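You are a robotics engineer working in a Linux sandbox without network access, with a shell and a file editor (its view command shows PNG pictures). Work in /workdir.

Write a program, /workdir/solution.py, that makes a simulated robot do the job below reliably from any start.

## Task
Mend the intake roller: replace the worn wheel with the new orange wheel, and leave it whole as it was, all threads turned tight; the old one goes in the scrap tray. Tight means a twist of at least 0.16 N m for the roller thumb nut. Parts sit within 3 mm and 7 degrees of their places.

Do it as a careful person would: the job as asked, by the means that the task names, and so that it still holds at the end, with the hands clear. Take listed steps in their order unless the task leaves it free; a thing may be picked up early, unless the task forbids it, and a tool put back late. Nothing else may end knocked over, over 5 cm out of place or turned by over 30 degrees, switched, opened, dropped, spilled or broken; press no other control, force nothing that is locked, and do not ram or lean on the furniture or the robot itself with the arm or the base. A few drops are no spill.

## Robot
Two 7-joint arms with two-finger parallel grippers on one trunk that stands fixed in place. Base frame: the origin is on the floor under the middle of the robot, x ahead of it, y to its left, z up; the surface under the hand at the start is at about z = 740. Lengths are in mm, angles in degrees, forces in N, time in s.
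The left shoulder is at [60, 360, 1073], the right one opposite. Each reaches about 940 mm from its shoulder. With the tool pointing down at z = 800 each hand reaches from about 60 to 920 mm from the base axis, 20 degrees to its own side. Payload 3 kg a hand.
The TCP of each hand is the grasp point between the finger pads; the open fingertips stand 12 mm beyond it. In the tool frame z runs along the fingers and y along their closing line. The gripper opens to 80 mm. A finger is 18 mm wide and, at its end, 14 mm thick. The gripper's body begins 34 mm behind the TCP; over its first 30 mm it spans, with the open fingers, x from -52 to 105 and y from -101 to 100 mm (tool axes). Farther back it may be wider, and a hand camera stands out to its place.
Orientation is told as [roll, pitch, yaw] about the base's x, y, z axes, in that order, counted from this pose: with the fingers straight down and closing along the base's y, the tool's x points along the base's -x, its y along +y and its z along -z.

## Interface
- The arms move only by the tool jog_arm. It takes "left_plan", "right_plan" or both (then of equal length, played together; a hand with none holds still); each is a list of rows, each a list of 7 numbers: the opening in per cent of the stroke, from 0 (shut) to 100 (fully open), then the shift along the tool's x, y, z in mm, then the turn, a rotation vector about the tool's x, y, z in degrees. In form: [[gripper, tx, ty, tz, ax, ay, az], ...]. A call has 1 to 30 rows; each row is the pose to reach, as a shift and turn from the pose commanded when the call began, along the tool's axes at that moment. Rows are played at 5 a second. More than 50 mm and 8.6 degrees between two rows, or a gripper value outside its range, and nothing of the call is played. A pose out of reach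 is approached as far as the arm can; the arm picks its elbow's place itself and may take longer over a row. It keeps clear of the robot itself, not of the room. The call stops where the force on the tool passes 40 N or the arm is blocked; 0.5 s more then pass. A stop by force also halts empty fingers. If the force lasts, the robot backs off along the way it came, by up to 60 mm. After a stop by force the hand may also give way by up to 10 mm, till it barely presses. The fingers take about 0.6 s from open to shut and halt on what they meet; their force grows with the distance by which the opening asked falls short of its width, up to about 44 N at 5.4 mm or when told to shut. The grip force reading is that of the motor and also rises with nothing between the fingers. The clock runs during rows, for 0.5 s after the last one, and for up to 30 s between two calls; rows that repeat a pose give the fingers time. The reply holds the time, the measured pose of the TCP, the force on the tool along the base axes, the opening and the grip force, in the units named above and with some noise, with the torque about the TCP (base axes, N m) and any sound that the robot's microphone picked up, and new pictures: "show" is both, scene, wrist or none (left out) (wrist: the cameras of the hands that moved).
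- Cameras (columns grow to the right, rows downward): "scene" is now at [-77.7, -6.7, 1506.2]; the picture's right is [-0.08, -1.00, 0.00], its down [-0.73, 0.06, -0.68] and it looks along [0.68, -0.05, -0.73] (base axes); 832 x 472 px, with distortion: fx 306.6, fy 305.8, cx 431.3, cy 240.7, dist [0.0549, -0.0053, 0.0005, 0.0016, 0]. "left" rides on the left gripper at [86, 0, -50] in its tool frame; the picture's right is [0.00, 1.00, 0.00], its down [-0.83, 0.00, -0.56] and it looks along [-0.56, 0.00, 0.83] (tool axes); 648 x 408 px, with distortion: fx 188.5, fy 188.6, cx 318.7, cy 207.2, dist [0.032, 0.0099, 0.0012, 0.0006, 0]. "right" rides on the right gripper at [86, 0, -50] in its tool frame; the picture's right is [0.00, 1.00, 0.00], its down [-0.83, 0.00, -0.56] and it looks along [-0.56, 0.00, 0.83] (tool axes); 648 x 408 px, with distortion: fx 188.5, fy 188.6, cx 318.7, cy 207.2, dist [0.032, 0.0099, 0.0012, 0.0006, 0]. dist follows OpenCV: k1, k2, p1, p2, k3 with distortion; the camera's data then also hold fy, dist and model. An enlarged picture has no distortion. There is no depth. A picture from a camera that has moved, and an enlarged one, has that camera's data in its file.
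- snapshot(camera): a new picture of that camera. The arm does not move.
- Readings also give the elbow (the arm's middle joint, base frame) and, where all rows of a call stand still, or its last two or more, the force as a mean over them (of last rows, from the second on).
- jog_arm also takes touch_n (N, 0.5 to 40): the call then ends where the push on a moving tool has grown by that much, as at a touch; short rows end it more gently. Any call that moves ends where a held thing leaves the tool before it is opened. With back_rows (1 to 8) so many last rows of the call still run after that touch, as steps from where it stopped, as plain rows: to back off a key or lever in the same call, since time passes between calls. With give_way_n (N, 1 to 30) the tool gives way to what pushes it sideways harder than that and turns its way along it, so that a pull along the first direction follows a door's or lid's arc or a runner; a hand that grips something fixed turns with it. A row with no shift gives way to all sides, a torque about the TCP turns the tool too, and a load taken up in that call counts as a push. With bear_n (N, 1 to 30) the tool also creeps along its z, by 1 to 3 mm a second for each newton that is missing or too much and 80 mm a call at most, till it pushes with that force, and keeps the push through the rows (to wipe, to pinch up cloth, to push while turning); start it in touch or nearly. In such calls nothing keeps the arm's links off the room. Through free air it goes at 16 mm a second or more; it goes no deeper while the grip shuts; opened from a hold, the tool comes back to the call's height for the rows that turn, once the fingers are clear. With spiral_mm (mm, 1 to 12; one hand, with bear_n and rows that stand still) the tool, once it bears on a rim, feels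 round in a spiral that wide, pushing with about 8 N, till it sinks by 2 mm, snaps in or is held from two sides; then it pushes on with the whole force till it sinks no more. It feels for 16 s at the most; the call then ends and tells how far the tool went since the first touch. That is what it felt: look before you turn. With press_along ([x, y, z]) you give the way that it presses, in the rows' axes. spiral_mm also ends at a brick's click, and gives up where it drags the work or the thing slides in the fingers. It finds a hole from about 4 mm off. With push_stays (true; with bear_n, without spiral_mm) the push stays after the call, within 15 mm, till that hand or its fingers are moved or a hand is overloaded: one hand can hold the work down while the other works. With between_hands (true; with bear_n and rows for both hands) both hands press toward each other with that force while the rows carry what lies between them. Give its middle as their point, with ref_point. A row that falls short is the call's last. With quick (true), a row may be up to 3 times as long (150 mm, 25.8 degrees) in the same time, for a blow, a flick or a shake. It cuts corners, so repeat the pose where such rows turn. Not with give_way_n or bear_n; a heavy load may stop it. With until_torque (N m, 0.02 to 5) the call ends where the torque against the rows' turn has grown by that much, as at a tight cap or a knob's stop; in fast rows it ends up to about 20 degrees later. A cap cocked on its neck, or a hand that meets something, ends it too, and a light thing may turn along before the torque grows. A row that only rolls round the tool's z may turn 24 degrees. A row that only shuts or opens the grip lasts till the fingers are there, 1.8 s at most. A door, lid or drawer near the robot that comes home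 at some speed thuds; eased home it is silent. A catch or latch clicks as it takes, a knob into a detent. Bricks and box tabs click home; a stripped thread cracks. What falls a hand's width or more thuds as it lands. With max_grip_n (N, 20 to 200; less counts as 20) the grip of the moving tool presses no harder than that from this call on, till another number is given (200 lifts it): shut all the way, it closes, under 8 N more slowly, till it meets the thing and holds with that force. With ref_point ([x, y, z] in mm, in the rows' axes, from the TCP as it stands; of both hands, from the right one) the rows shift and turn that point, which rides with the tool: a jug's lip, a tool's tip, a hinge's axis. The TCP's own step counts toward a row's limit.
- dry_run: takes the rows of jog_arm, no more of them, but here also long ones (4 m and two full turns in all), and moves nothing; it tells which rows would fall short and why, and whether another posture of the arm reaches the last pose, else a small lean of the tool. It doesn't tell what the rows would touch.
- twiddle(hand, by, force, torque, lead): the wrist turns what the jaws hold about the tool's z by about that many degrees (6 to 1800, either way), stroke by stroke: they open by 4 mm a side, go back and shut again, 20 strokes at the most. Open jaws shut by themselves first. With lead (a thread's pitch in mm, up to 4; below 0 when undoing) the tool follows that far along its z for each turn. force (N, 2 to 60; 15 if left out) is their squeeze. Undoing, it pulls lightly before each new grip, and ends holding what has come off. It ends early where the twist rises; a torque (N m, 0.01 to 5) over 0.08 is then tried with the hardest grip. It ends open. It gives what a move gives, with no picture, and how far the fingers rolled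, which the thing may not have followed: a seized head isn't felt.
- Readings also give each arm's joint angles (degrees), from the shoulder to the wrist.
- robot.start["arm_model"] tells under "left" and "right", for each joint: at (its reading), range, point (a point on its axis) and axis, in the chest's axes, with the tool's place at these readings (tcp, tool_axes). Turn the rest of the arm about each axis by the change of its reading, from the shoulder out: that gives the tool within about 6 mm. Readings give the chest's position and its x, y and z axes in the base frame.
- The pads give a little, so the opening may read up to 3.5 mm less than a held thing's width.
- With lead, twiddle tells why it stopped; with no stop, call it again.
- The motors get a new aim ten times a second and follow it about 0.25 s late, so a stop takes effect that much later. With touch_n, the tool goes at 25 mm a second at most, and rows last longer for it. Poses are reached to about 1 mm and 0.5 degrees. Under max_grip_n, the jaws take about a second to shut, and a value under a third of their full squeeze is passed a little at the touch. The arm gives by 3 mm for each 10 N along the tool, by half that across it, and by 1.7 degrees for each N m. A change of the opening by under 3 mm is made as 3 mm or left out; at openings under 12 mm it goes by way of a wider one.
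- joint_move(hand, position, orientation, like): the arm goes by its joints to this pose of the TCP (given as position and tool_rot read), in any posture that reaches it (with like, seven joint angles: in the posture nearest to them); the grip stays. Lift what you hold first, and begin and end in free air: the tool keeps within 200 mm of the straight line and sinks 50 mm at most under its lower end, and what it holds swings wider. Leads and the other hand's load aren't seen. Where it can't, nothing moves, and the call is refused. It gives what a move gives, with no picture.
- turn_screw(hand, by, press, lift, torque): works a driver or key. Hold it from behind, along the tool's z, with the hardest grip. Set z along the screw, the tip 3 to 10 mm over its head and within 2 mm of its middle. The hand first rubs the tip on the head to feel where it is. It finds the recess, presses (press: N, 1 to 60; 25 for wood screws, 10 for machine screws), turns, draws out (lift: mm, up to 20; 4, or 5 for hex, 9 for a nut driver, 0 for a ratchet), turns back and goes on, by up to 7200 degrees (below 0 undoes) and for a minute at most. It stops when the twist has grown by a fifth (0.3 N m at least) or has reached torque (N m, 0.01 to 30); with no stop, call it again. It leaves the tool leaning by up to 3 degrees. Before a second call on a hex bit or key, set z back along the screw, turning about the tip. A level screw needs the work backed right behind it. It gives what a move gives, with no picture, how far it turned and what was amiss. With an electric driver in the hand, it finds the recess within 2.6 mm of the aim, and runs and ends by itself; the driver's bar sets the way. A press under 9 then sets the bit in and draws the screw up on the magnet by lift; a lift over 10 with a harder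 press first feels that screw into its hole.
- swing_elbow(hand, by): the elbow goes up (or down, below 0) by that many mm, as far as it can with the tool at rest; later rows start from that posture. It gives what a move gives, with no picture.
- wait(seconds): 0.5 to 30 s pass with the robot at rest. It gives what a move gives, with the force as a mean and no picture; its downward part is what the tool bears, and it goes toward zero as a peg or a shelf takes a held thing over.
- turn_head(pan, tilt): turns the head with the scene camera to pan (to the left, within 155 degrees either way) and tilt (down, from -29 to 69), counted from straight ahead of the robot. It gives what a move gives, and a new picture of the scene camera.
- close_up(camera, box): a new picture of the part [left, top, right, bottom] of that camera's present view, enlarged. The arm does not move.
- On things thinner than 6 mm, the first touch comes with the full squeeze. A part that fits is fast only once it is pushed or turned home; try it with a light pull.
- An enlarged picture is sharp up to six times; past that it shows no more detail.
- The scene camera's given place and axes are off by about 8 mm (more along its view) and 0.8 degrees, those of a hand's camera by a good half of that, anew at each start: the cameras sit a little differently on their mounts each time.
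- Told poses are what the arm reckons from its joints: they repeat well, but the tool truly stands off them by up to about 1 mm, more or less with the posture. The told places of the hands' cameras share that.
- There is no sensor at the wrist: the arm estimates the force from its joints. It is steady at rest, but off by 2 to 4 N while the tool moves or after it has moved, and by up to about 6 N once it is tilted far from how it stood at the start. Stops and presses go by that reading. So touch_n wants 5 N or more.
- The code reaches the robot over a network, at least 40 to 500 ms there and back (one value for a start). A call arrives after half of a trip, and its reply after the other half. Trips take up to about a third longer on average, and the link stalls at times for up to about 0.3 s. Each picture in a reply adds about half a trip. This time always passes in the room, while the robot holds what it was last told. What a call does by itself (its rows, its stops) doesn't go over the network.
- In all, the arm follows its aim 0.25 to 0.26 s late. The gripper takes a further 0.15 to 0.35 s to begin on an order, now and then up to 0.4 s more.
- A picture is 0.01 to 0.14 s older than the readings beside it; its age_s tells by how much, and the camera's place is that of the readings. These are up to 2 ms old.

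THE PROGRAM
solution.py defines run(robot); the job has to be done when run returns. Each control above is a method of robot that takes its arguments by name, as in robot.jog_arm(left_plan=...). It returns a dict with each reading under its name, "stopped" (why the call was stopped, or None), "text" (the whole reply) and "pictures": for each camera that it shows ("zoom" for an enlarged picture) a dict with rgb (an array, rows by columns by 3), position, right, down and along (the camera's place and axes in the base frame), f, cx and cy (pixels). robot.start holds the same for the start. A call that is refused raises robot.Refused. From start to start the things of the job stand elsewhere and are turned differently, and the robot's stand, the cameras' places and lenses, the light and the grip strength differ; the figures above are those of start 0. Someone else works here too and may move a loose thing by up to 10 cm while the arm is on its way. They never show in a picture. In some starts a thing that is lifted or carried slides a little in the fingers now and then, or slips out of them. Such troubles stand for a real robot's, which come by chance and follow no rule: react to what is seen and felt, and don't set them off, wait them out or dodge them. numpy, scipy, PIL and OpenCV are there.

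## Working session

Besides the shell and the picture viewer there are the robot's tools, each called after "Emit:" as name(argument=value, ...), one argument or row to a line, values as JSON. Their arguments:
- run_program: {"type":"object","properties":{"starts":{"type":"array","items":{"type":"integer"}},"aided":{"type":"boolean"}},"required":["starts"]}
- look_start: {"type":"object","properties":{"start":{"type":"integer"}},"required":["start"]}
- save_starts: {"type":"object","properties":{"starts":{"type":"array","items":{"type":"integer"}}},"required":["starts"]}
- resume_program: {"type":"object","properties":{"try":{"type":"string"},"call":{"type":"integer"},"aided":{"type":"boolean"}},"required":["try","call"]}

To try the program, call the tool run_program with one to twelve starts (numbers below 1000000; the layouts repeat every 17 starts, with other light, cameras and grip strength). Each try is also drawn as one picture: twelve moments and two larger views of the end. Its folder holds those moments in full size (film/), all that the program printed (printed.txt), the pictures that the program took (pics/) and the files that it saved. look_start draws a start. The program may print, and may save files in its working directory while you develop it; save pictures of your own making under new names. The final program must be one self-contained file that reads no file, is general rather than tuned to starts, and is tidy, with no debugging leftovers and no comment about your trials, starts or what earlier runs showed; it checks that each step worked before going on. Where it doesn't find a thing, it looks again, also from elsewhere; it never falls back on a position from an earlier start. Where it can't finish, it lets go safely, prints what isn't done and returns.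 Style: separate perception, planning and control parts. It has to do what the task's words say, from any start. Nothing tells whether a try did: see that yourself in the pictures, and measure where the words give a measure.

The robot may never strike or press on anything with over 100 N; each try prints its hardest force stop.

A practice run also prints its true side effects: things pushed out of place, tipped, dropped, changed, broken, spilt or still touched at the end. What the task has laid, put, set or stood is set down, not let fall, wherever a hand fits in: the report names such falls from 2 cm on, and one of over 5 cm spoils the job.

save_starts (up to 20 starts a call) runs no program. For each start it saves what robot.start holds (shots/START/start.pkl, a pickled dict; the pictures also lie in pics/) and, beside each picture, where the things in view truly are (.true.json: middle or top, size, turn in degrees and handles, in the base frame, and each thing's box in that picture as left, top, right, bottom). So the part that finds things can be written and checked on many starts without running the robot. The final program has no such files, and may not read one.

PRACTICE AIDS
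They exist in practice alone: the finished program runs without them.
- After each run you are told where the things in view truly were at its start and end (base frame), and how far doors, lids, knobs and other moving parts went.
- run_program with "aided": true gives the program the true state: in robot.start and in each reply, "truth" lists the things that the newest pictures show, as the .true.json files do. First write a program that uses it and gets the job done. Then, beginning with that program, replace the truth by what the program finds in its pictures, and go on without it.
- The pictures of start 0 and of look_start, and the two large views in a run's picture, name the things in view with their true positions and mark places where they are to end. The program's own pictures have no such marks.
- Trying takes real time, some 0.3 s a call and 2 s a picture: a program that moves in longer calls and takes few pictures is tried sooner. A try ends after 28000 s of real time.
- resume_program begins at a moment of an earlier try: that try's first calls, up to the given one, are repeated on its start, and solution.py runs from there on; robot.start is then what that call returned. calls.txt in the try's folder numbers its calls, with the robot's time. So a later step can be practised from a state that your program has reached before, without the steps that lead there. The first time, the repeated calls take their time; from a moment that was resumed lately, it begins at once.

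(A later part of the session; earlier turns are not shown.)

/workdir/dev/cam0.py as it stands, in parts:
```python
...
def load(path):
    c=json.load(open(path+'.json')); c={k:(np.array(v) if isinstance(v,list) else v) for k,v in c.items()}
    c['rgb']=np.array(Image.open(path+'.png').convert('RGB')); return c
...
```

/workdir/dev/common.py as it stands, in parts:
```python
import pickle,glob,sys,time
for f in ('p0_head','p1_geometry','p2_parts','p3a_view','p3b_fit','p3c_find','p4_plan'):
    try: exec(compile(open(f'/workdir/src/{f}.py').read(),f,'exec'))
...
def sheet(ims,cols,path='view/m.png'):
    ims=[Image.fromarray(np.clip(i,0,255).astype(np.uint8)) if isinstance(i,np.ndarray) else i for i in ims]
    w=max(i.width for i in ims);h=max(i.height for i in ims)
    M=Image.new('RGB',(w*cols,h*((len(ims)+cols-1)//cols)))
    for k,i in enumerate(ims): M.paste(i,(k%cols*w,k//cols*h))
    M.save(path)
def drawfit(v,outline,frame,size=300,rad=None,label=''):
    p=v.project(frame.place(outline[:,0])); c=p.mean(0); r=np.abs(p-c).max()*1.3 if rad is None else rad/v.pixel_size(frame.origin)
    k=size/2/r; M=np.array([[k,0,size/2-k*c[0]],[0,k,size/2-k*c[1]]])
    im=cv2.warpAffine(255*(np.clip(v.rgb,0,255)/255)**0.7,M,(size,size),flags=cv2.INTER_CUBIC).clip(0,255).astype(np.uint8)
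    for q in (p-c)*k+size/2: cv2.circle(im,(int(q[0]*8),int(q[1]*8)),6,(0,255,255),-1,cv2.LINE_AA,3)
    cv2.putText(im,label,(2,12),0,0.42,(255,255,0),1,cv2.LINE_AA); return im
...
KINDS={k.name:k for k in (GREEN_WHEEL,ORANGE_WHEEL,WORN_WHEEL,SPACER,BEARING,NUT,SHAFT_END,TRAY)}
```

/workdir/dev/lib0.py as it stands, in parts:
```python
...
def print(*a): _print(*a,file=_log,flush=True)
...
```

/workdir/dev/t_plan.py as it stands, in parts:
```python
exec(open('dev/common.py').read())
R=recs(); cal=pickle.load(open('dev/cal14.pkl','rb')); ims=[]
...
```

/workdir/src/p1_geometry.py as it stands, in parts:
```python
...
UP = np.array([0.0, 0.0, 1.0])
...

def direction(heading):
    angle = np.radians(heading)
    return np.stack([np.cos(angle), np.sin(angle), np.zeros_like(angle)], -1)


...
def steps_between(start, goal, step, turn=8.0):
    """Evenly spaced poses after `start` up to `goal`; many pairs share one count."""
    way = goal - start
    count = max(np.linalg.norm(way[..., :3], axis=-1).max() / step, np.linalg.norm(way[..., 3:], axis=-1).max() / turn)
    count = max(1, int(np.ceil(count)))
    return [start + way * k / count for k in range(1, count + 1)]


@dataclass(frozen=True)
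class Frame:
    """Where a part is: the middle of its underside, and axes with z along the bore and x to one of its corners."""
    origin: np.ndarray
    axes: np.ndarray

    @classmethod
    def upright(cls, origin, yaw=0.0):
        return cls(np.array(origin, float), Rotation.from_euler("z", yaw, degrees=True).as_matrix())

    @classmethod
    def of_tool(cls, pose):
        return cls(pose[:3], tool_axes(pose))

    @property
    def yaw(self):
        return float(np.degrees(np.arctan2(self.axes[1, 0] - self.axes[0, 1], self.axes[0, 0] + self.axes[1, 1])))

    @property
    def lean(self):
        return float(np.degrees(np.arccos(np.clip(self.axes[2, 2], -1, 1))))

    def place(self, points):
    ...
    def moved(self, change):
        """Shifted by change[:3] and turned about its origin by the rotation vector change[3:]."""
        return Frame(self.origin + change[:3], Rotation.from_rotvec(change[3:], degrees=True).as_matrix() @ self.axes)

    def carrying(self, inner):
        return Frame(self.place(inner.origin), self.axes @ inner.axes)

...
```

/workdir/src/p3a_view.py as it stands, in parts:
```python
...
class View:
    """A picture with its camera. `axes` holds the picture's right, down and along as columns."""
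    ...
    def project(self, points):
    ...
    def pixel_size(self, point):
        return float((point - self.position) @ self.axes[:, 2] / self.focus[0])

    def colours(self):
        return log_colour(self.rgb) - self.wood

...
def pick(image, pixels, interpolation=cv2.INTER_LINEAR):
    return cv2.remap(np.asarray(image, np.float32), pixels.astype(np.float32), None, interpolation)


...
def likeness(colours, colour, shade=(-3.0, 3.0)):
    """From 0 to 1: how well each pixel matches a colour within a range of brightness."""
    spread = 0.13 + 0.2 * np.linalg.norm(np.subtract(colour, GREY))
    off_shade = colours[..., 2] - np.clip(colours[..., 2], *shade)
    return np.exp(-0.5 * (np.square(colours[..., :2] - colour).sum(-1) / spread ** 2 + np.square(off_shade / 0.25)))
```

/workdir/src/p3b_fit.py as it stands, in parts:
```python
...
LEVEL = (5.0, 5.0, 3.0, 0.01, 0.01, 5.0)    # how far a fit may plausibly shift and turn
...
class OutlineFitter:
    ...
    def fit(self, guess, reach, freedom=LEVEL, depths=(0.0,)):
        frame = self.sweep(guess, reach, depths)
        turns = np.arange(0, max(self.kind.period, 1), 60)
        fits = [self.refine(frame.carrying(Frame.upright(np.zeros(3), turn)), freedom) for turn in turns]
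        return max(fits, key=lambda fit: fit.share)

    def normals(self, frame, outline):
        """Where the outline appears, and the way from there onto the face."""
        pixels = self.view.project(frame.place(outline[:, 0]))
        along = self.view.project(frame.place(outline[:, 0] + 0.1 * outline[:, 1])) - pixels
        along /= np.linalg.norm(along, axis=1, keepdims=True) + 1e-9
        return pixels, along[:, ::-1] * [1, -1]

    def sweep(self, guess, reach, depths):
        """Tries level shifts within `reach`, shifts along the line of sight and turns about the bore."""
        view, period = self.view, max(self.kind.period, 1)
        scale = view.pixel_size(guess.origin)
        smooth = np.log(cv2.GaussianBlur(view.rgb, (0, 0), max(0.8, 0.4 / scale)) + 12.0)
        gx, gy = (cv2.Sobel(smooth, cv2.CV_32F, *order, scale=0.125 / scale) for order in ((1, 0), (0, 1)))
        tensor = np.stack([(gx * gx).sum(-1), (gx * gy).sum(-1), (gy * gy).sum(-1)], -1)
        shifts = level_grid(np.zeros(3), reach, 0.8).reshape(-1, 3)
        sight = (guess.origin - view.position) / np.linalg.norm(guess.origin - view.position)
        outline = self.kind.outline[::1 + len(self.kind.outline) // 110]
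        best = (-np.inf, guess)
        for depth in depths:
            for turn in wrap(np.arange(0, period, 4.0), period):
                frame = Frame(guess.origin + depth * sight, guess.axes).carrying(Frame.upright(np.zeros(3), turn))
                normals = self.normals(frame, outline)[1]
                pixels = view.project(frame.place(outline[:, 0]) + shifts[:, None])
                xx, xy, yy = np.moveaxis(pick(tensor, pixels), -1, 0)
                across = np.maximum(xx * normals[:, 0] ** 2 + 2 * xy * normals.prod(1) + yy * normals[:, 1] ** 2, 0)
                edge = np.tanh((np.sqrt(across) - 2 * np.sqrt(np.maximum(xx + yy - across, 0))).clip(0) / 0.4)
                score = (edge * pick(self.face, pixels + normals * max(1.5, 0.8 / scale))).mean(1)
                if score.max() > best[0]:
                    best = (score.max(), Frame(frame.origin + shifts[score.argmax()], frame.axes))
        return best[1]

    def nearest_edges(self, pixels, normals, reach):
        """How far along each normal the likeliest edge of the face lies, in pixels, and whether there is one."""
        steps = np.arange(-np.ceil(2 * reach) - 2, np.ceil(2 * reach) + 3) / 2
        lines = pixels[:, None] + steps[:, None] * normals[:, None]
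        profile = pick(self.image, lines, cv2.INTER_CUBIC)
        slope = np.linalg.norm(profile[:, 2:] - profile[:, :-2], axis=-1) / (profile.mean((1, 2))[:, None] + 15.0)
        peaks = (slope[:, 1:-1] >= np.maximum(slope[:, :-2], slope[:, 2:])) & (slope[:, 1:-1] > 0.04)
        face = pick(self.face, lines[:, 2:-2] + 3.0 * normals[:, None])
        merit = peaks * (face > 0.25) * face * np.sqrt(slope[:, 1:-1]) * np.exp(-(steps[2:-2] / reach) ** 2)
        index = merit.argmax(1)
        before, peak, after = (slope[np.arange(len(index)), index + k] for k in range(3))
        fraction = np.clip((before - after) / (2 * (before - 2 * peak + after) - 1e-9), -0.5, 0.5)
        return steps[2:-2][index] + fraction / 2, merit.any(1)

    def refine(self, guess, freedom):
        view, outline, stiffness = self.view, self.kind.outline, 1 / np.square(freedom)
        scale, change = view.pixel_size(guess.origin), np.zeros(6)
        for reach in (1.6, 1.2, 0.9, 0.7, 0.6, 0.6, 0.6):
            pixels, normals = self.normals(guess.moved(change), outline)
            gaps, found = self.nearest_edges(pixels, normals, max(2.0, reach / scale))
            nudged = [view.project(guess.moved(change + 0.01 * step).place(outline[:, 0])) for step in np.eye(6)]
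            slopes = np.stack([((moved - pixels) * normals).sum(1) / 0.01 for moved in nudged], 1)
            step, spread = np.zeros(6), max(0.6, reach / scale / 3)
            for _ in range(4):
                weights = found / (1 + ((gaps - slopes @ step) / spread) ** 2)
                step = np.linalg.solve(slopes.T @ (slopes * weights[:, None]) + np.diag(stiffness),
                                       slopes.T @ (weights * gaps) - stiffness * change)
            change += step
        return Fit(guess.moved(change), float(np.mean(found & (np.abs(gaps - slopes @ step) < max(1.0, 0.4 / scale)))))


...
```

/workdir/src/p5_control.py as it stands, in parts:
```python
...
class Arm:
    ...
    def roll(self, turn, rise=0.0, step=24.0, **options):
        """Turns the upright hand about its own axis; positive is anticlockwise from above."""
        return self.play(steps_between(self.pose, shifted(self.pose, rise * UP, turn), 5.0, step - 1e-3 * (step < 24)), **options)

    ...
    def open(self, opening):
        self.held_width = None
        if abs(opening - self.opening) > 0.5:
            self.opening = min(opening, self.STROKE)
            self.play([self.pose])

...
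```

```bash
cd /workdir; grep -h -A1 'felt\|tight' runs/017_start*/log.txt runs/016_start3/log.txt | grep inspect | cut -c1-150 | head -40; echo; grep -h 'inspect worn\|inspect shaft' runs/01[67]_start*/log.txt | cut -c1-150 | head -20
```

```text
[209] t=296.5 inspect orange wheel [ 656.  -130.4  856.4] yaw 29.8 lean 0.0 share 0.85 err [ 1.  -0.4 -1.2] yaw -0.2 true tilt 0 
[226] t=321.3 inspect spacer [ 656.  -130.7  873. ] yaw 29.5 lean 0.0 share 0.60 err [ 1.  -0.7  3.5] yaw -0.5 true tilt 0 
[249] t=355.1 inspect green wheel [ 655.5 -130.7  893.9] yaw 29.7 lean 0.0 share 0.88 err [ 0.5 -0.7 -0.8] yaw -0.3 true tilt 0 
[270] t=383.9 inspect spacer [ 656.  -130.4  909.4] yaw 30.9 lean 0.0 share 0.75 err [ 1.  -0.4  1.9] yaw 0.9 true tilt 0 
[289] t=406.6 inspect bearing [ 655.8 -130.5  933.8] yaw 31.1 lean 0.0 share 1.00 err [ 0.8 -0.5  1.2] yaw -0.9 true tilt 0 
[360] t=525.0 inspect thumb nut [ 656.6 -130.1  943. ] yaw -0.0 lean 0.0 share 0.86 err [ 1.6 -0.1  1. ] yaw -23.0 true tilt 0 

[127] t=198.9 inspect shaft [605.4 -30.5 939.3] yaw 29.8 lean 0.0 share 0.92  
[190] t=294.8 inspect worn wheel [533.9 104.1 742.6] yaw -20.5 lean 0.0 share 0.99 err [ 0.9  0.1 -1.1] yaw -0.5 true tilt 0 
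[124] t=199.9 inspect shaft [504.1 -28.7 939.3] yaw -30.0 lean 0.0 share 0.96  
[120] t=170.2 inspect shaft [ 655.7 -130.6  940.7] yaw 29.9 lean 0.0 share 0.98  
[185] t=257.3 inspect worn wheel [629.5  58.  743. ] yaw 23.4 lean 0.0 share 1.00 err [ 0.5 -0.  -0.6] yaw -0.6 true tilt 0 
[127] t=184.7 inspect shaft [555.1 -80.9 939.6] yaw -30.0 lean 0.0 share 0.94  
```

```bash
cd /workdir; python3 - <<'E'
import pickle,glob,numpy as np
for f in sorted(glob.glob('runs/021_start*/drops.pkl')):
    D=pickle.load(open(f,'rb'))
    for i,d in enumerate(D):
        if d['tag'] in('hover',): print(f[9:16],i,d['tag'],d['kind'],d['truth'] and (d['truth']['centre'],d['truth'].get('tilt'),d['truth']['yaw']), np.round(d['pose'][3:]))
E
```

```text
start20 6 hover bearing ([571.0, -128.0, 745.0], 0, -114.0) [343.  45.  -0.]
start20 10 hover spacer ([692.0, -209.0, 751.0], 90, 93.0) [123.  45.  -0.]
start20 14 hover green wheel ([578.0, -294.0, 746.0], 180, -153.0) [83. 45.  0.]
start20 18 hover spacer ([207.0, 16.0, 58.0], 180, -93.0) [153.  45.   0.]
start20 22 hover worn wheel ([501.0, -38.0, 746.0], 0, -110.0) [83. 45. -0.]
start24 3 hover thumb nut ([459.0, -379.0, 747.0], 180, 24.0) [323.  45.   0.]
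start24 7 hover bearing ([560.0, -14.0, 745.0], 0, -86.0) [343.  45.  -0.]
start24 17 hover spacer ([594.0, 43.0, 751.0], 90, -101.0) [293.  45.   0.]
start27 6 hover bearing ([462.0, -28.0, 744.0], 180, 165.0) [337.  45.  -0.]
start27 10 hover spacer ([411.0, -282.0, 752.0], 180, 4.0) [267.  45.   0.]
start27 14 hover green wheel ([560.0, 13.0, 765.0], 90, -137.0) [287.  45.  -0.]
start27 18 hover spacer ([690.0, 161.0, 751.0], 90, -61.0) [367.  45.   0.]
start27 22 hover worn wheel ([442.0, -134.0, 746.0], 0, -90.0) [317.  45.   0.]
start29 3 hover thumb nut ([456.0, 154.0, 747.0], 180, 93.0) [369.  45.   0.]
start29 7 hover bearing ([487.0, 36.0, 745.0], 0, -89.0) [339.  45.   0.]
start29 14 hover green wheel ([620.0, -178.0, 746.0], 0, -89.0) [359.  45.   0.]
start29 18 hover spacer ([537.0, 48.0, 752.0], 0, -110.0) [339.  45.  -0.]
start32 3 hover thumb nut ([376.0, 5.0, 753.0], 90, -77.0) [117.  45.   0.]
start32 7 hover bearing ([387.0, -69.0, 745.0], 0, -130.0) [87. 45.  0.]
start32 11 hover spacer ([334.0, 78.0, 752.0], 0, -109.0) [37. 45. -0.]
start32 18 hover spacer ([311.0, -1.0, 751.0], 90, 31.0) [57. 45. -0.]
```

```bash
cd /workdir; mkdir -p old; cp -r src old/src_v1; cp dev/harness.py old/harness_v1.py
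cat > src/p0_head.py <<'E'
"""Mend the intake roller: strip the shaft down to the worn wheel, swap it, rebuild.

The thumb nut is worked from above. Every other part is held by its rim with the
hand leaning 45 degrees: the shaft then passes between the gripper's body and its
camera, and the same hold still reaches the bench.

Units: mm, degrees, N, N m. Places are in the base frame unless said otherwise.
"""
from dataclasses import dataclass, replace

import cv2
import numpy as np
from scipy import ndimage, optimize
from scipy.spatial import ConvexHull
from scipy.spatial.transform import Rotation
E
python3 - <<'E'
import re
p='/workdir/src/p1_geometry.py'; s=open(p).read()
s=s.replace('''def direction(heading):''','''def unit(vectors):
    return vectors / (np.linalg.norm(vectors, axis=-1, keepdims=True) + 1e-9)


def direction(heading):''')
s=s.replace('''    count = max(np.linalg.norm(way[..., :3], axis=-1).max() / step, np.linalg.norm(way[..., 3:], axis=-1).max() / turn)
    count = max(1, int(np.ceil(count)))
''','''    slant = np.sin(np.radians(max(np.abs(start[..., 5]).max(), np.abs(goal[..., 5]).max())))
    angle = np.sqrt(np.square(way[..., 3:]).sum(-1) + 2 * slant * np.abs(way[..., 3] * way[..., 4])).max()
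    count = max(1, int(np.ceil(max(np.linalg.norm(way[..., :3], axis=-1).max() / step, angle / turn))))
''')
s=s.replace('''    """Where a part is: the middle of its underside, and axes with z along the bore and x to one of its corners."""''','''    """An origin and axes. A part's frame is at the middle of its underside, with x toward a corner of its bore."""''')
open(p,'w').write(s)
E
cat > src/p2_parts.py <<'E'


# ---------------------------------------------------------------- the parts

def circle(radius, z, count=48):
    """Outlines are arrays of edge points, each with the edge's direction. The part's face lies to its left."""
    angles = np.arange(count) * 360.0 / count
    return np.stack([radius * direction(angles) + z * UP, direction(angles + 90)], 1)


def polygon(radii, angles, z, shares):
    corners = np.reshape(radii, (-1, 1)) * direction(np.asarray(angles, float)) + z * UP
    sides = np.roll(corners, -1, 0) - corners
    return np.concatenate([np.stack([corners + share * sides, unit(sides)], 1) for share in shares])


def hole(outline):
    return outline * np.array([[1], [-1]])


def mirrored(outline):
    return outline * np.array([[1, -1, 1], [-1, 1, 1]])


def hexagon(across_flats, z):
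    return polygon(across_flats / np.sqrt(3), np.arange(6) * 60, z, np.linspace(0.15, 0.85, 8))


def silhouette(solid, eye, count=80):
    """The outline of a convex body, given by points of its surface, as an eye sees it."""
    rays, sight = solid - eye, unit(solid.mean(0) - eye)
    right = unit(np.cross(sight, [1.0, 0.0, 0.1]))
    flat = np.stack([rays @ right, rays @ np.cross(right, sight)], 1) / (rays @ sight)[:, None]
    starts = ConvexHull(flat).vertices
    ends = np.roll(starts, -1)
    length = np.append(0.0, np.linalg.norm(flat[ends] - flat[starts], axis=1).cumsum())
    place = np.interp((np.arange(count) + 0.5) * length[-1] / count, length, np.arange(len(length)))
    side = place.astype(int)
    ways = solid[ends[side]] - solid[starts[side]]
    return np.stack([solid[starts[side]] + (place - side)[:, None] * ways, unit(ways)], 1)


@dataclass(frozen=True, eq=False)
class Look:
    """How a thing appears from above when it rests one way up: by the edges of its top, or by its silhouette."""
    radius: float
    height: float
    period: float       # it looks the same after this turn; 0 if it is round
    edges: np.ndarray = None
    solid: np.ndarray = None

    def outline(self, frame, eye):
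        return self.edges if self.solid is None else silhouette(self.solid, (eye - frame.origin) @ frame.axes)


def standing(radius, height, period, *outlines):
    return Look(radius, height, period, edges=np.concatenate(outlines))


def on_its_side(radius, length):
    """A cylinder that lies along x."""
    ends = np.concatenate([circle(radius, z, 36)[:, 0] for z in (-length / 2, length / 2)])
    return Look(float(np.hypot(radius, length / 2)), 2 * radius, 180, solid=ends[:, [2, 0, 1]] + radius * UP)


@dataclass(frozen=True, eq=False)
class Kind:
    name: str
    colour: tuple           # redness and blueness against the bench's wood
    shade: tuple            # least and most brightness against the wood
    upright: Look
    flipped: Look = None
    lying: Look = None
    tilt: float = 45.0      # how the hand leans to hold it at the shaft

    @property
    def radius(self):
        return self.upright.radius

    @property
    def height(self):
        return self.upright.height

    @property
    def looks(self):
        return [look for look in (self.upright, self.flipped, self.lying) if look is not None]


def wheel_looks():
    radii, angles = [12.65, 16.7, 21.0, 21.0, 16.7, 12.65], np.array([0.7, 10.7, 21.2, 42.2, 30.0, 18.2])
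    windows = [hole(polygon(radii, angles + 40 * k, 12.7, (0.35, 0.65))) for k in range(9)]
    upright = standing(25.4, 12.7, 120, circle(25.4, 12.7, 72), hole(hexagon(13.1, 12.7)), *windows)
    return upright, replace(upright, edges=mirrored(upright.edges)), on_its_side(25.4, 12.7)


def bearing_looks():
    rings = hole(circle(11.85, 8.8)), circle(8.95, 8.8), hole(hexagon(13.1, 8.8))
    return (standing(15.55, 8.8, 60, circle(15.55, 8.8), *rings),
            standing(15.55, 8.8, 60, circle(14.3, 8.8), *rings), on_its_side(15.0, 8.8))


def nut_looks():
    bore = hole(circle(4.1, 14.0))
    return (standing(12.85, 14.0, 0, circle(12.55, 14.0, 100), bore),
            standing(12.85, 14.0, 0, circle(12.55, 9.5, 100), bore), on_its_side(12.85, 10.5))


BLUE, GREY = (-0.36, 0.42), (-0.17, 0.37)
GREEN_WHEEL = Kind("green wheel", (-0.78, -0.25), (-1.6, 0.5), *wheel_looks())
ORANGE_WHEEL = Kind("orange wheel", (0.53, -0.35), (-1.2, 0.7), *wheel_looks())
WORN_WHEEL = Kind("worn wheel", (0.15, 0.08), (-1.4, 0.3), *wheel_looks())
BEARING = Kind("bearing", (-0.15, 0.33), (-1.0, 1.0), *bearing_looks())
NUT = Kind("thumb nut", (0.1, -0.82), (-1.3, 0.7), *nut_looks(), tilt=0.0)
SPACER = Kind("spacer", (-0.2, 0.42), (-3.0, -0.6), standing(10.3, 25.0, 60, circle(10.3, 25.0), hole(hexagon(13.1, 25.0))),
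              lying=on_its_side(10.3, 25.0))
SHAFT_END = Kind("shaft", (-0.15, 0.33), (-1.2, 1.0), standing(7.3, 0.0, 60, hexagon(12.6, 0.0)))
TRAY = Kind("scrap tray", (0.74, 0.26), (-1.5, 0.6),
            Look(54.0, 28.0, 90, solid=np.array([(x, y, z) for x in (-54, 54) for y in (-54, 54) for z in (0, 28)], float)))

# From the bottom up: each part that is handled, and how high its underside sits above the bench.
STACK = ((WORN_WHEEL, 117.2), (SPACER, 129.9), (GREEN_WHEEL, 154.9), (SPACER, 167.6), (BEARING, 192.4), (NUT, 203.2))
HEX_TOP, STUD_TOP = 198.5, 216.5
PITCH = 1.25
BENCH_HEIGHT = 740.0    # roughly; it is measured at the roller
TRAY_FLOOR = 4.0


def hand_balls(opening, side=1):
    """The hand as balls [x, y, z, radius] in tool axes: the fingers, the body, and the camera with the wrist.

    The wrist has a handle on one side: `side` is 1 for the left arm and -1 for its mirror image, the right.
    """
    fingers = [(x, way * (opening / 2 + y), z, radius) for way in (-1, 1)
               for x, y, z, radius in ((-3, 7, 5, 8), (3, 7, 5, 8), (0, 8, -9, 11), (0, 17, -24, 12))]
    body = [(x, y, z, 11) for z, half in ((-44, 10), (-67, 15), (-90, 20)) for x in (-half, half) for y in range(-91, 92, 26)]
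    rest = [(-41, y, z, 12) for y in (-10, 10) for z in (-52, -68)]
    rest += [(x, y, -60, 19) for x in (80, 92) for y in (-8, 8)] + [(50, 0, -76, 14)]
    rest += [(x, side * y, -128, radius) for y, radius in ((40, 32), (72, 26)) for x in (-14, 14)]
    rest += [(0, -side * y, -104, 16) for y in (65, 90)]
    rest += [(0, 0, -135, 48), (0, 0, -170, 56), (0, 0, -207, 62), (0, 0, -245, 58)]
    return np.array(fingers, float), np.array(body, float), np.array(rest, float)
E
python3 - <<'E'
p='/workdir/src/p3b_fit.py'; s=open(p).read()
a=s.index('@dataclass(frozen=True)\nclass Fit'); b=s.index('    def normals(')
s=s[:a]+'''@dataclass(frozen=True)
class Fit:
    look: Look
    frame: Frame
    share: float    # of the outline that lies on edges of the right colour


class OutlineFitter:
    """Lays the outline of a thing on the edges of a picture."""

    def __init__(self, view, kind):
        self.view = view
        self.image = cv2.GaussianBlur(view.rgb, (0, 0), 1.0)
        self.face = likeness(view.colours(), kind.colour, kind.shade).astype(np.float32)

    def fit(self, look, guess, reach, freedom=LEVEL, depths=(0.0,)):
        frame = self.sweep(look, guess, reach, depths)
        turns = (0.0, 60.0) if look.period == 120 else (0.0,)
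        fits = [self.refine(look, frame.carrying(Frame.upright(np.zeros(3), turn)), freedom) for turn in turns]
        return max(fits, key=lambda fit: fit.share)

'''+s[b:]
s=s.replace('''        along = self.view.project(frame.place(outline[:, 0] + 0.1 * outline[:, 1])) - pixels
        along /= np.linalg.norm(along, axis=1, keepdims=True) + 1e-9
''','''        along = unit(self.view.project(frame.place(outline[:, 0] + 0.1 * outline[:, 1])) - pixels)
''')
s=s.replace('def sweep(self, guess, reach, depths):','def sweep(self, look, guess, reach, depths):').replace('max(self.kind.period, 1)\n        scale','max(look.period, 1)\n        scale')
s=s.replace('shifts along the line of sight and turns about the bore','shifts along the line of sight and turns')
s=s.replace('''        sight = (guess.origin - view.position) / np.linalg.norm(guess.origin - view.position)
        outline = self.kind.outline[::1 + len(self.kind.outline) // 110]
''','''        sight = unit(guess.origin - view.position)
''')
s=s.replace('''                normals = self.normals(frame, outline)[1]
''','''                outline = look.outline(frame, view.position)
                outline = outline[::1 + len(outline) // 110]
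                normals = self.normals(frame, outline)[1]
''')
s=s.replace('''    def refine(self, guess, freedom):
        view, outline, stiffness = self.view, self.kind.outline, 1 / np.square(freedom)
''','''    def refine(self, look, guess, freedom):
        view, outline, stiffness = self.view, look.outline(guess, self.view.position), 1 / np.square(freedom)
''')
s=s.replace('''        return Fit(guess.moved(change), float(np.mean(found & (np.abs(gaps - slopes @ step) < max(1.0, 0.4 / scale)))))''','''        on_edge = found & (np.abs(gaps - slopes @ step) < max(1.0, 0.4 / scale))
        return Fit(look, guess.moved(change), float(on_edge.mean()))''')
open(p,'w').write(s)
p='/workdir/dev/common.py'; s=open(p).read()
s=s.replace(",'p4_plan')",")")
open(p,'w').write(s)
E
cat > dev/t_looks.py <<'E'
exec(open('dev/common.py').read())
ims=[]
tags=sys.argv[1].split(',')
for f in sorted(glob.glob('runs/021_start*/drops.pkl')):
    for i,d in enumerate(pickle.load(open(f,'rb'))):
        if d['tag'] not in tags or not d['truth'] or d['truth']['centre'][2]<700: continue
        v=View(**{k:(np.asarray(x,np.float32) if k=='rgb' else x) for k,x in d['view'].items()}); kind=KINDS[d['kind']]; t=d['truth']
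        g=Frame.upright([t['centre'][0]+3,t['centre'][1]-2,d['foot'][2]]); F=OutlineFitter(v,kind); t0=time.time()
        fits=[F.fit(l,g,9.0) for l in kind.looks]; b=max(fits,key=lambda x:x.share)
        o=v.position-g.origin
        print(f[13:16],i,d['tag'],d['kind'],'tilt',t['tilt'],[round(x.share,2) for x in fits],'dz',[round(x.frame.origin[2]-d['foot'][2],1) for x in fits],'err',(b.frame.origin-t['centre'])[:2].round(1),f'yaw {b.frame.yaw:.0f}/{t["yaw"]:.0f} obl {np.degrees(np.arctan2(np.hypot(*o[:2]),o[2])):.0f} {time.time()-t0:.1f}s')
        ims.append(drawfit(v,b.look.outline(b.frame,v.position),b.frame,200,label=f'{f[14:16]}.{i} t{t["tilt"]} {kind.looks.index(b.look)} {b.share:.2f}'))
sheet(ims,7)
E
python3 dev/t_looks.py hover
```

```text
t20 6 hover bearing tilt 0 [1.0, 0.75, 0.26] dz [np.float64(-1.5), np.float64(-1.2), np.float64(-13.1)] err [0.4 0.7] yaw 6/-114 obl 6 0.6s
t20 10 hover spacer tilt 90 [0.04, 0.53] dz [np.float64(0.5), np.float64(-1.6)] err [0.5 0.2] yaw 3/93 obl 8 0.5s
t20 14 hover green wheel tilt 180 [0.69, 1.0, 0.25] dz [np.float64(-2.3), np.float64(-2.3), np.float64(1.6)] err [0.4 0.2] yaw -33/-153 obl 8 0.7s
t20 22 hover worn wheel tilt 0 [0.93, 0.68, 0.33] dz [np.float64(-2.5), np.float64(-2.4), np.float64(-2.1)] err [ 0.7 -0.4] yaw 9/-110 obl 8 0.7s
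t24 3 hover thumb nut tilt 180 [0.74, 0.77, 0.36] dz [np.float64(-3.2), np.float64(1.9), np.float64(1.8)] err [-0.8  0.2] yaw -0/24 obl 3 0.4s
t24 7 hover bearing tilt 0 [1.0, 0.75, 0.25] dz [np.float64(-0.2), np.float64(-0.8), np.float64(-1.6)] err [-0.7 -0.2] yaw -26/-86 obl 3 0.5s
t24 17 hover spacer tilt 90 [0.68, 0.64] dz [np.float64(-3.8), np.float64(-2.0)] err [-3.7 -0.4] yaw -10/-101 obl 4 0.4s
t27 6 hover bearing tilt 180 [0.83, 0.88, 0.3] dz [np.float64(-1.5), np.float64(-1.3), np.float64(-15.9)] err [-0.5 -0.2] yaw -15/165 obl 3 0.6s
t27 10 hover spacer tilt 180 [0.99, 0.24] dz [np.float64(0.1), np.float64(11.5)] err [-0.2  0.7] yaw 4/4 obl 4 0.5s
t27 14 hover green wheel tilt 90 [0.11, 0.1, 1.0] dz [np.float64(-1.4), np.float64(-4.3), np.float64(-2.2)] err [-0.9  0.3] yaw -47/-137 obl 3 0.8s
t27 18 hover spacer tilt 90 [0.15, 0.49] dz [np.float64(7.7), np.float64(-1.6)] err [-0.6 -0.2] yaw 29/-61 obl 4 0.5s
t27 22 hover worn wheel tilt 0 [0.99, 0.79, 0.35] dz [np.float64(-2.7), np.float64(-2.5), np.float64(0.7)] err [-0.6  0.3] yaw 30/-90 obl 3 0.7s
t29 3 hover thumb nut tilt 180 [0.83, 0.84, 0.41] dz [np.float64(-3.1), np.float64(0.8), np.float64(-7.3)] err [-0.7  1.4] yaw 0/93 obl 2 0.4s
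t29 7 hover bearing tilt 0 [0.97, 0.74, 0.25] dz [np.float64(-0.3), np.float64(-1.1), np.float64(-1.8)] err [-0.6  1. ] yaw -29/-89 obl 1 0.6s
t29 14 hover green wheel tilt 0 [1.0, 0.74, 0.25] dz [np.float64(-2.2), np.float64(-2.2), np.float64(-3.5)] err [-0.4  1.1] yaw 31/-89 obl 2 0.7s
t29 18 hover spacer tilt 0 [1.0, 0.23] dz [np.float64(-0.2), np.float64(11.1)] err [-0.7  0.6] yaw 10/-110 obl 2 0.4s
t32 3 hover thumb nut tilt 90 [0.34, 0.34, 0.94] dz [np.float64(3.5), np.float64(-1.5), np.float64(-4.5)] err [-2.3 -0.3] yaw 13/-77 obl 8 0.4s
t32 7 hover bearing tilt 0 [1.0, 0.75, 0.26] dz [np.float64(-0.3), np.float64(-0.7), np.float64(-3.9)] err [0.1 0.4] yaw -11/-130 obl 7 0.6s
t32 11 hover spacer tilt 0 [0.98, 0.23] dz [np.float64(-0.1), np.float64(10.8)] err [-0.7  0.5] yaw 11/-109 obl 6 0.4s
t32 18 hover spacer tilt 90 [0.09, 0.5] dz [np.float64(2.5), np.float64(-1.2)] err [0.1 0.4] yaw -59/31 obl 7 0.5s
```

View /workdir/view/m.png

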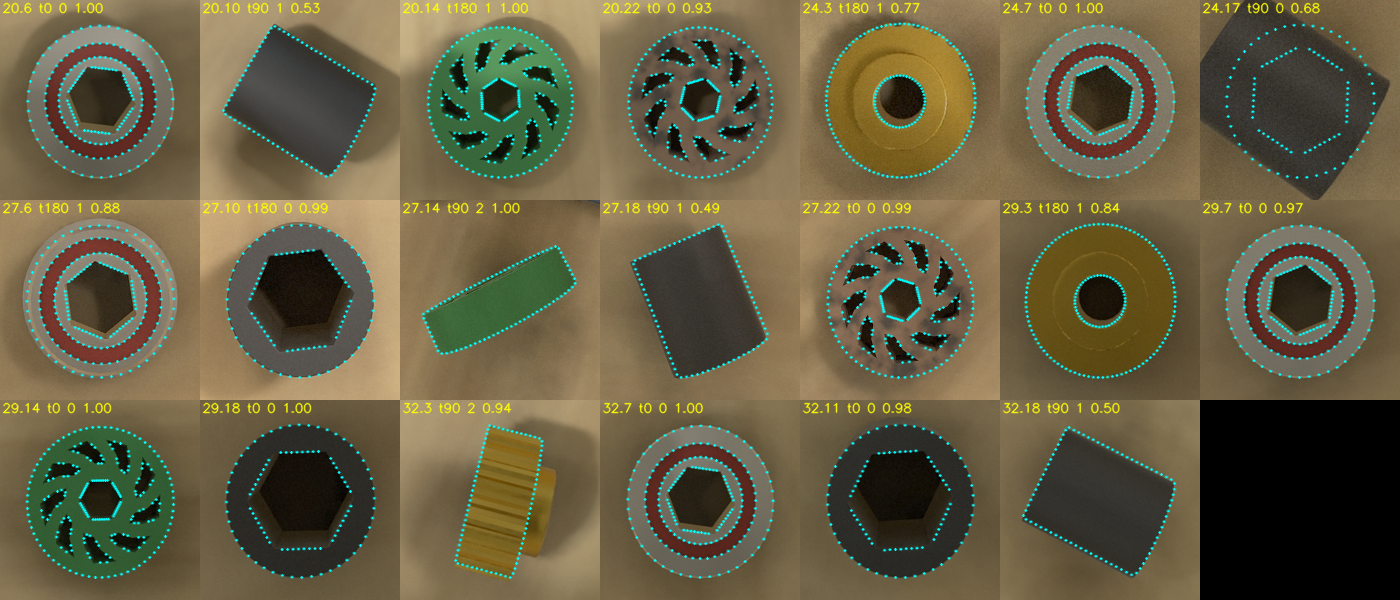

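```bash
cd /workdir; cat > dev/t_l2.py <<'E'
exec(open('dev/common.py').read())
for s,i in ((20,10),(24,17),(27,18),(32,18),(32,11),(27,10),(29,18)):
    d=pickle.load(open(f'runs/021_start{s}/drops.pkl','rb'))[i]
    v=View(**{k:(np.asarray(x,np.float32) if k=='rgb' else x) for k,x in d['view'].items()}); kind=KINDS[d['kind']]; t=d['truth']
    g=Frame.upright([t['centre'][0]+3,t['centre'][1]-2,d['foot'][2]]); F=OutlineFitter(v,kind)
    l=kind.lying if t['tilt']==90 else kind.upright
    b=F.fit(l,g,9.0); o=l.outline(b.frame,v.position); px,n=F.normals(b.frame,o); sc=v.pixel_size(b.frame.origin)
    gaps,found=F.nearest_edges(px,n,1.5/sc)
    gx,gy=(cv2.Sobel(F.image,cv2.CV_32F,*order,scale=0.125) for order in ((1,0),(0,1)))
    sl=np.linalg.norm(gx,axis=-1)/(F.image.mean(-1)+15); inner=pick(sl,px[:,None]+n[:,None]*np.arange(6,14)[:,None])
    lines=px[:,None]+(gaps[:,None]+np.array([-.5,.5]))[...,None]*n[:,None]; pr=pick(F.image,lines); es=np.linalg.norm(pr[:,0]-pr[:,1],axis=-1)/(pr.mean((1,2))+15)
    print(s,i,t['size'],'scale',round(sc,3),'noise',np.percentile(inner,[50,90]).round(3),'img med',np.median(sl).round(3),'edge',np.percentile(es,[5,25,50]).round(2))
    if t['tilt']==90: print('  ends',np.round(np.median(gaps[np.abs(o[:,1,0])<.5]*sc),2),'sides',np.round(np.median(gaps[np.abs(o[:,1,0])>.9]*sc),2),found.mean())
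E
python3 dev/t_l2.py
```

```text
20 10 [21.0, 21.0, 25.0] scale 0.119 noise [0.01 0.01] img med 0.004 edge [0.   0.01 0.05]
  ends -0.02 sides -1.53 0.5
24 17 [21.0, 21.0, 25.0] scale 0.118 noise [0.02 0.04] img med 0.01 edge [0.01 0.06 0.17]
  ends -0.03 sides 0.08 0.8
27 18 [21.0, 21.0, 25.0] scale 0.118 noise [0.02 0.07] img med 0.006 edge [0.   0.01 0.02]
  ends -0.01 sides -1.5 0.4875
32 18 [21.0, 21.0, 25.0] scale 0.119 noise [0.01 0.03] img med 0.005 edge [0.   0.01 0.02]
  ends -0.01 sides -1.52 0.4875
32 11 [21.0, 21.0, 25.0] scale 0.118 noise [0.01 0.02] img med 0.005 edge [0.05 0.13 0.31]
27 10 [21.0, 21.0, 25.0] scale 0.117 noise [0.01 0.01] img med 0.004 edge [0.21 0.25 0.34]
29 18 [21.0, 21.0, 25.0] scale 0.116 noise [0.01 0.02] img med 0.005 edge [0.12 0.15 0.3 ]
```

```bash
cd /workdir; python3 - <<'E'
p='/workdir/src/p3b_fit.py'; s=open(p).read()
s=s.replace('''        self.face = likeness(''','''        self.grain = float(np.median(np.linalg.norm(np.gradient(self.image, axis=1), axis=-1)))
        self.face = likeness(''')
s=s.replace('''pick(self.face, pixels + normals * max(1.5, 0.8 / scale))''','''pick(self.face, pixels + normals * max(1.5, 0.8 / scale, look.inset / scale))''')
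s=s.replace('def nearest_edges(self, pixels, normals, reach):','def nearest_edges(self, pixels, normals, reach, inset):')
s=s.replace('''        slope = np.linalg.norm(profile[:, 2:] - profile[:, :-2], axis=-1) / (profile.mean((1, 2))[:, None] + 15.0)
        peaks = (slope[:, 1:-1] >= np.maximum(slope[:, :-2], slope[:, 2:])) & (slope[:, 1:-1] > 0.04)
        face = pick(self.face, lines[:, 2:-2] + 3.0 * normals[:, None])
''','''        level = profile.mean((1, 2))[:, None] + 15.0
        slope = np.linalg.norm(profile[:, 2:] - profile[:, :-2], axis=-1) / level
        peaks = slope[:, 1:-1] >= np.maximum(np.maximum(slope[:, :-2], slope[:, 2:]), np.maximum(0.04, 4.0 * self.grain / level))
        face = pick(self.face, lines[:, 2:-2] + inset * normals[:, None])
''')
s=s.replace('self.nearest_edges(pixels, normals, max(2.0, reach / scale))','self.nearest_edges(pixels, normals, max(2.0, reach / scale), max(3.0, look.inset / scale))')
open(p,'w').write(s)
p='/workdir/src/p2_parts.py'; s=open(p).read()
s=s.replace('''    def outline(self, frame, eye):''','''    @property
    def inset(self):
        """How far inside an edge the thing's own colour shows; a silhouette's rim mirrors the bench."""
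        return 0.0 if self.solid is None else 2.5

    def outline(self, frame, eye):''')
open(p,'w').write(s)
E
sed -i 's/\[round(x.frame.origin\[2\]-d\[.foot.\]\[2\],1) for x in fits\]/round(float(b.frame.origin[2]-d["foot"][2]),1)/' dev/t_looks.py
python3 dev/t_looks.py hover | cut -c1-75 | grep 'spacer\|nut\|180'; python3 dev/t_looks.py far
```

```text
t20 10 hover spacer tilt 90 [0.04, 0.99] dz -1.3 err [0.5 0.5] yaw 3/93 obl
t20 14 hover green wheel tilt 180 [0.69, 1.0, 0.25] dz -2.3 err [0.4 0.2] y
t24 3 hover thumb nut tilt 180 [0.74, 0.77, 0.39] dz 1.9 err [-0.8  0.2] ya
t24 17 hover spacer tilt 90 [0.12, 0.95] dz -1.3 err [-1.2  0.5] yaw -11/-1
t27 6 hover bearing tilt 180 [0.83, 0.88, 0.17] dz -1.3 err [-0.5 -0.2] yaw
t27 10 hover spacer tilt 180 [0.99, 0.24] dz 0.1 err [-0.2  0.7] yaw 4/4 ob
t27 18 hover spacer tilt 90 [0.08, 0.96] dz -0.9 err [-0.8  0.3] yaw 29/-61
t29 3 hover thumb nut tilt 180 [0.83, 0.84, 0.21] dz 0.8 err [-0.7  1.4] ya
t29 18 hover spacer tilt 0 [1.0, 0.17] dz -0.2 err [-0.7  0.6] yaw 10/-110 
t32 3 hover thumb nut tilt 90 [0.34, 0.34, 0.94] dz -4.4 err [-2.3 -0.3] ya
t32 11 hover spacer tilt 0 [0.98, 0.2] dz -0.1 err [-0.7  0.5] yaw 11/-109 
t32 18 hover spacer tilt 90 [0.09, 0.97] dz -0.6 err [-0.3  0.2] yaw -59/31
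t20 5 far bearing tilt 0 [0.99, 0.75, 0.28] dz -0.5 err [0.2 0.6] yaw 6/-114 obl 5 0.6s
t20 9 far spacer tilt 90 [0.11, 0.86] dz -0.7 err [-0.2  0.5] yaw 3/93 obl 17 0.4s
t20 13 far green wheel tilt 180 [0.7, 1.0, 0.29] dz -2.9 err [-0.2  0.5] yaw -33/-153 obl 14 0.7s
t20 21 far worn wheel tilt 0 [0.92, 0.68, 0.25] dz -3.0 err [0.6 0.4] yaw 9/-110 obl 5 0.7s
t24 2 far thumb nut tilt 180 [0.13, 0.12, 0.12] dz 0.4 err [3.5 7.7] yaw -0/24 obl 31 0.4s
t24 6 far bearing tilt 0 [0.99, 0.74, 0.26] dz 1.5 err [-1.3 -0. ] yaw -27/-86 obl 3 0.5s
t24 10 far spacer tilt 90 [0.15, 0.72] dz -1.2 err [-1.9 -1. ] yaw 61/-28 obl 42 0.4s
t24 13 far green wheel tilt 0 [1.0, 0.73, 0.25] dz -2.9 err [-2.1 -0.2] yaw 24/-96 obl 18 0.7s
t24 16 far spacer tilt 90 [0.17, 0.99] dz -2.2 err [-1.9  0.5] yaw -11/-101 obl 5 0.4s
t27 2 far thumb nut tilt 0 [0.94, 0.57, 0.39] dz 2.5 err [-1.3  0.4] yaw -0/166 obl 17 0.4s
t27 5 far bearing tilt 180 [1.0, 0.91, 0.31] dz -1.0 err [ 0.1 -0.9] yaw -15/165 obl 2 0.5s
t27 9 far spacer tilt 180 [1.0, 0.29] dz 1.2 err [0.3 1.3] yaw 4/4 obl 20 0.4s
t27 13 far green wheel tilt 90 [0.07, 0.07, 0.97] dz -2.5 err [-0.5 -0.5] yaw -47/-137 obl 3 0.7s
t27 17 far spacer tilt 90 [0.15, 0.81] dz 0.0 err [-1.3 -1.1] yaw 29/-61 obl 33 0.4s
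t27 21 far worn wheel tilt 0 [0.99, 0.78, 0.38] dz -3.7 err [-0.2  0.2] yaw 30/-90 obl 7 0.8s
t29 2 far thumb nut tilt 180 [0.7, 0.89, 0.56] dz 2.8 err [ 0.2 -0.3] yaw -0/93 obl 19 0.3s
t29 6 far bearing tilt 0 [1.0, 0.75, 0.29] dz 1.7 err [-1.4  0.4] yaw -30/-89 obl 5 0.6s
t29 13 far green wheel tilt 0 [1.0, 0.76, 0.26] dz -2.4 err [-0.7  0.6] yaw 31/-89 obl 2 0.8s
t29 17 far spacer tilt 0 [1.0, 0.26] dz 4.1 err [-0.9  1.2] yaw 10/-110 obl 7 0.4s
t32 2 far thumb nut tilt 90 [0.4, 0.4, 0.99] dz -7.2 err [-2.5  1.2] yaw 13/-77 obl 1 0.4s
t32 6 far bearing tilt 0 [1.0, 0.75, 0.33] dz -0.2 err [0.8 0.6] yaw -10/-130 obl 5 0.6s
t32 10 far spacer tilt 0 [0.99, 0.25] dz 1.1 err [0.3 0.7] yaw 10/-109 obl 10 0.4s
t32 14 far green wheel tilt 122 [0.25, 0.29, 0.28] dz 2.9 err [-1.9 -0.5] yaw 26/-91 obl 10 0.7s
t32 17 far spacer tilt 90 [0.2, 0.54] dz -1.8 err [ 0.5 -0.1] yaw -59/31 obl 19 0.4s
t32 21 far worn wheel tilt 180 [0.75, 0.96, 0.35] dz -2.0 err [ 0.4 -0.1] yaw 21/-99 obl 9 0.6s
```

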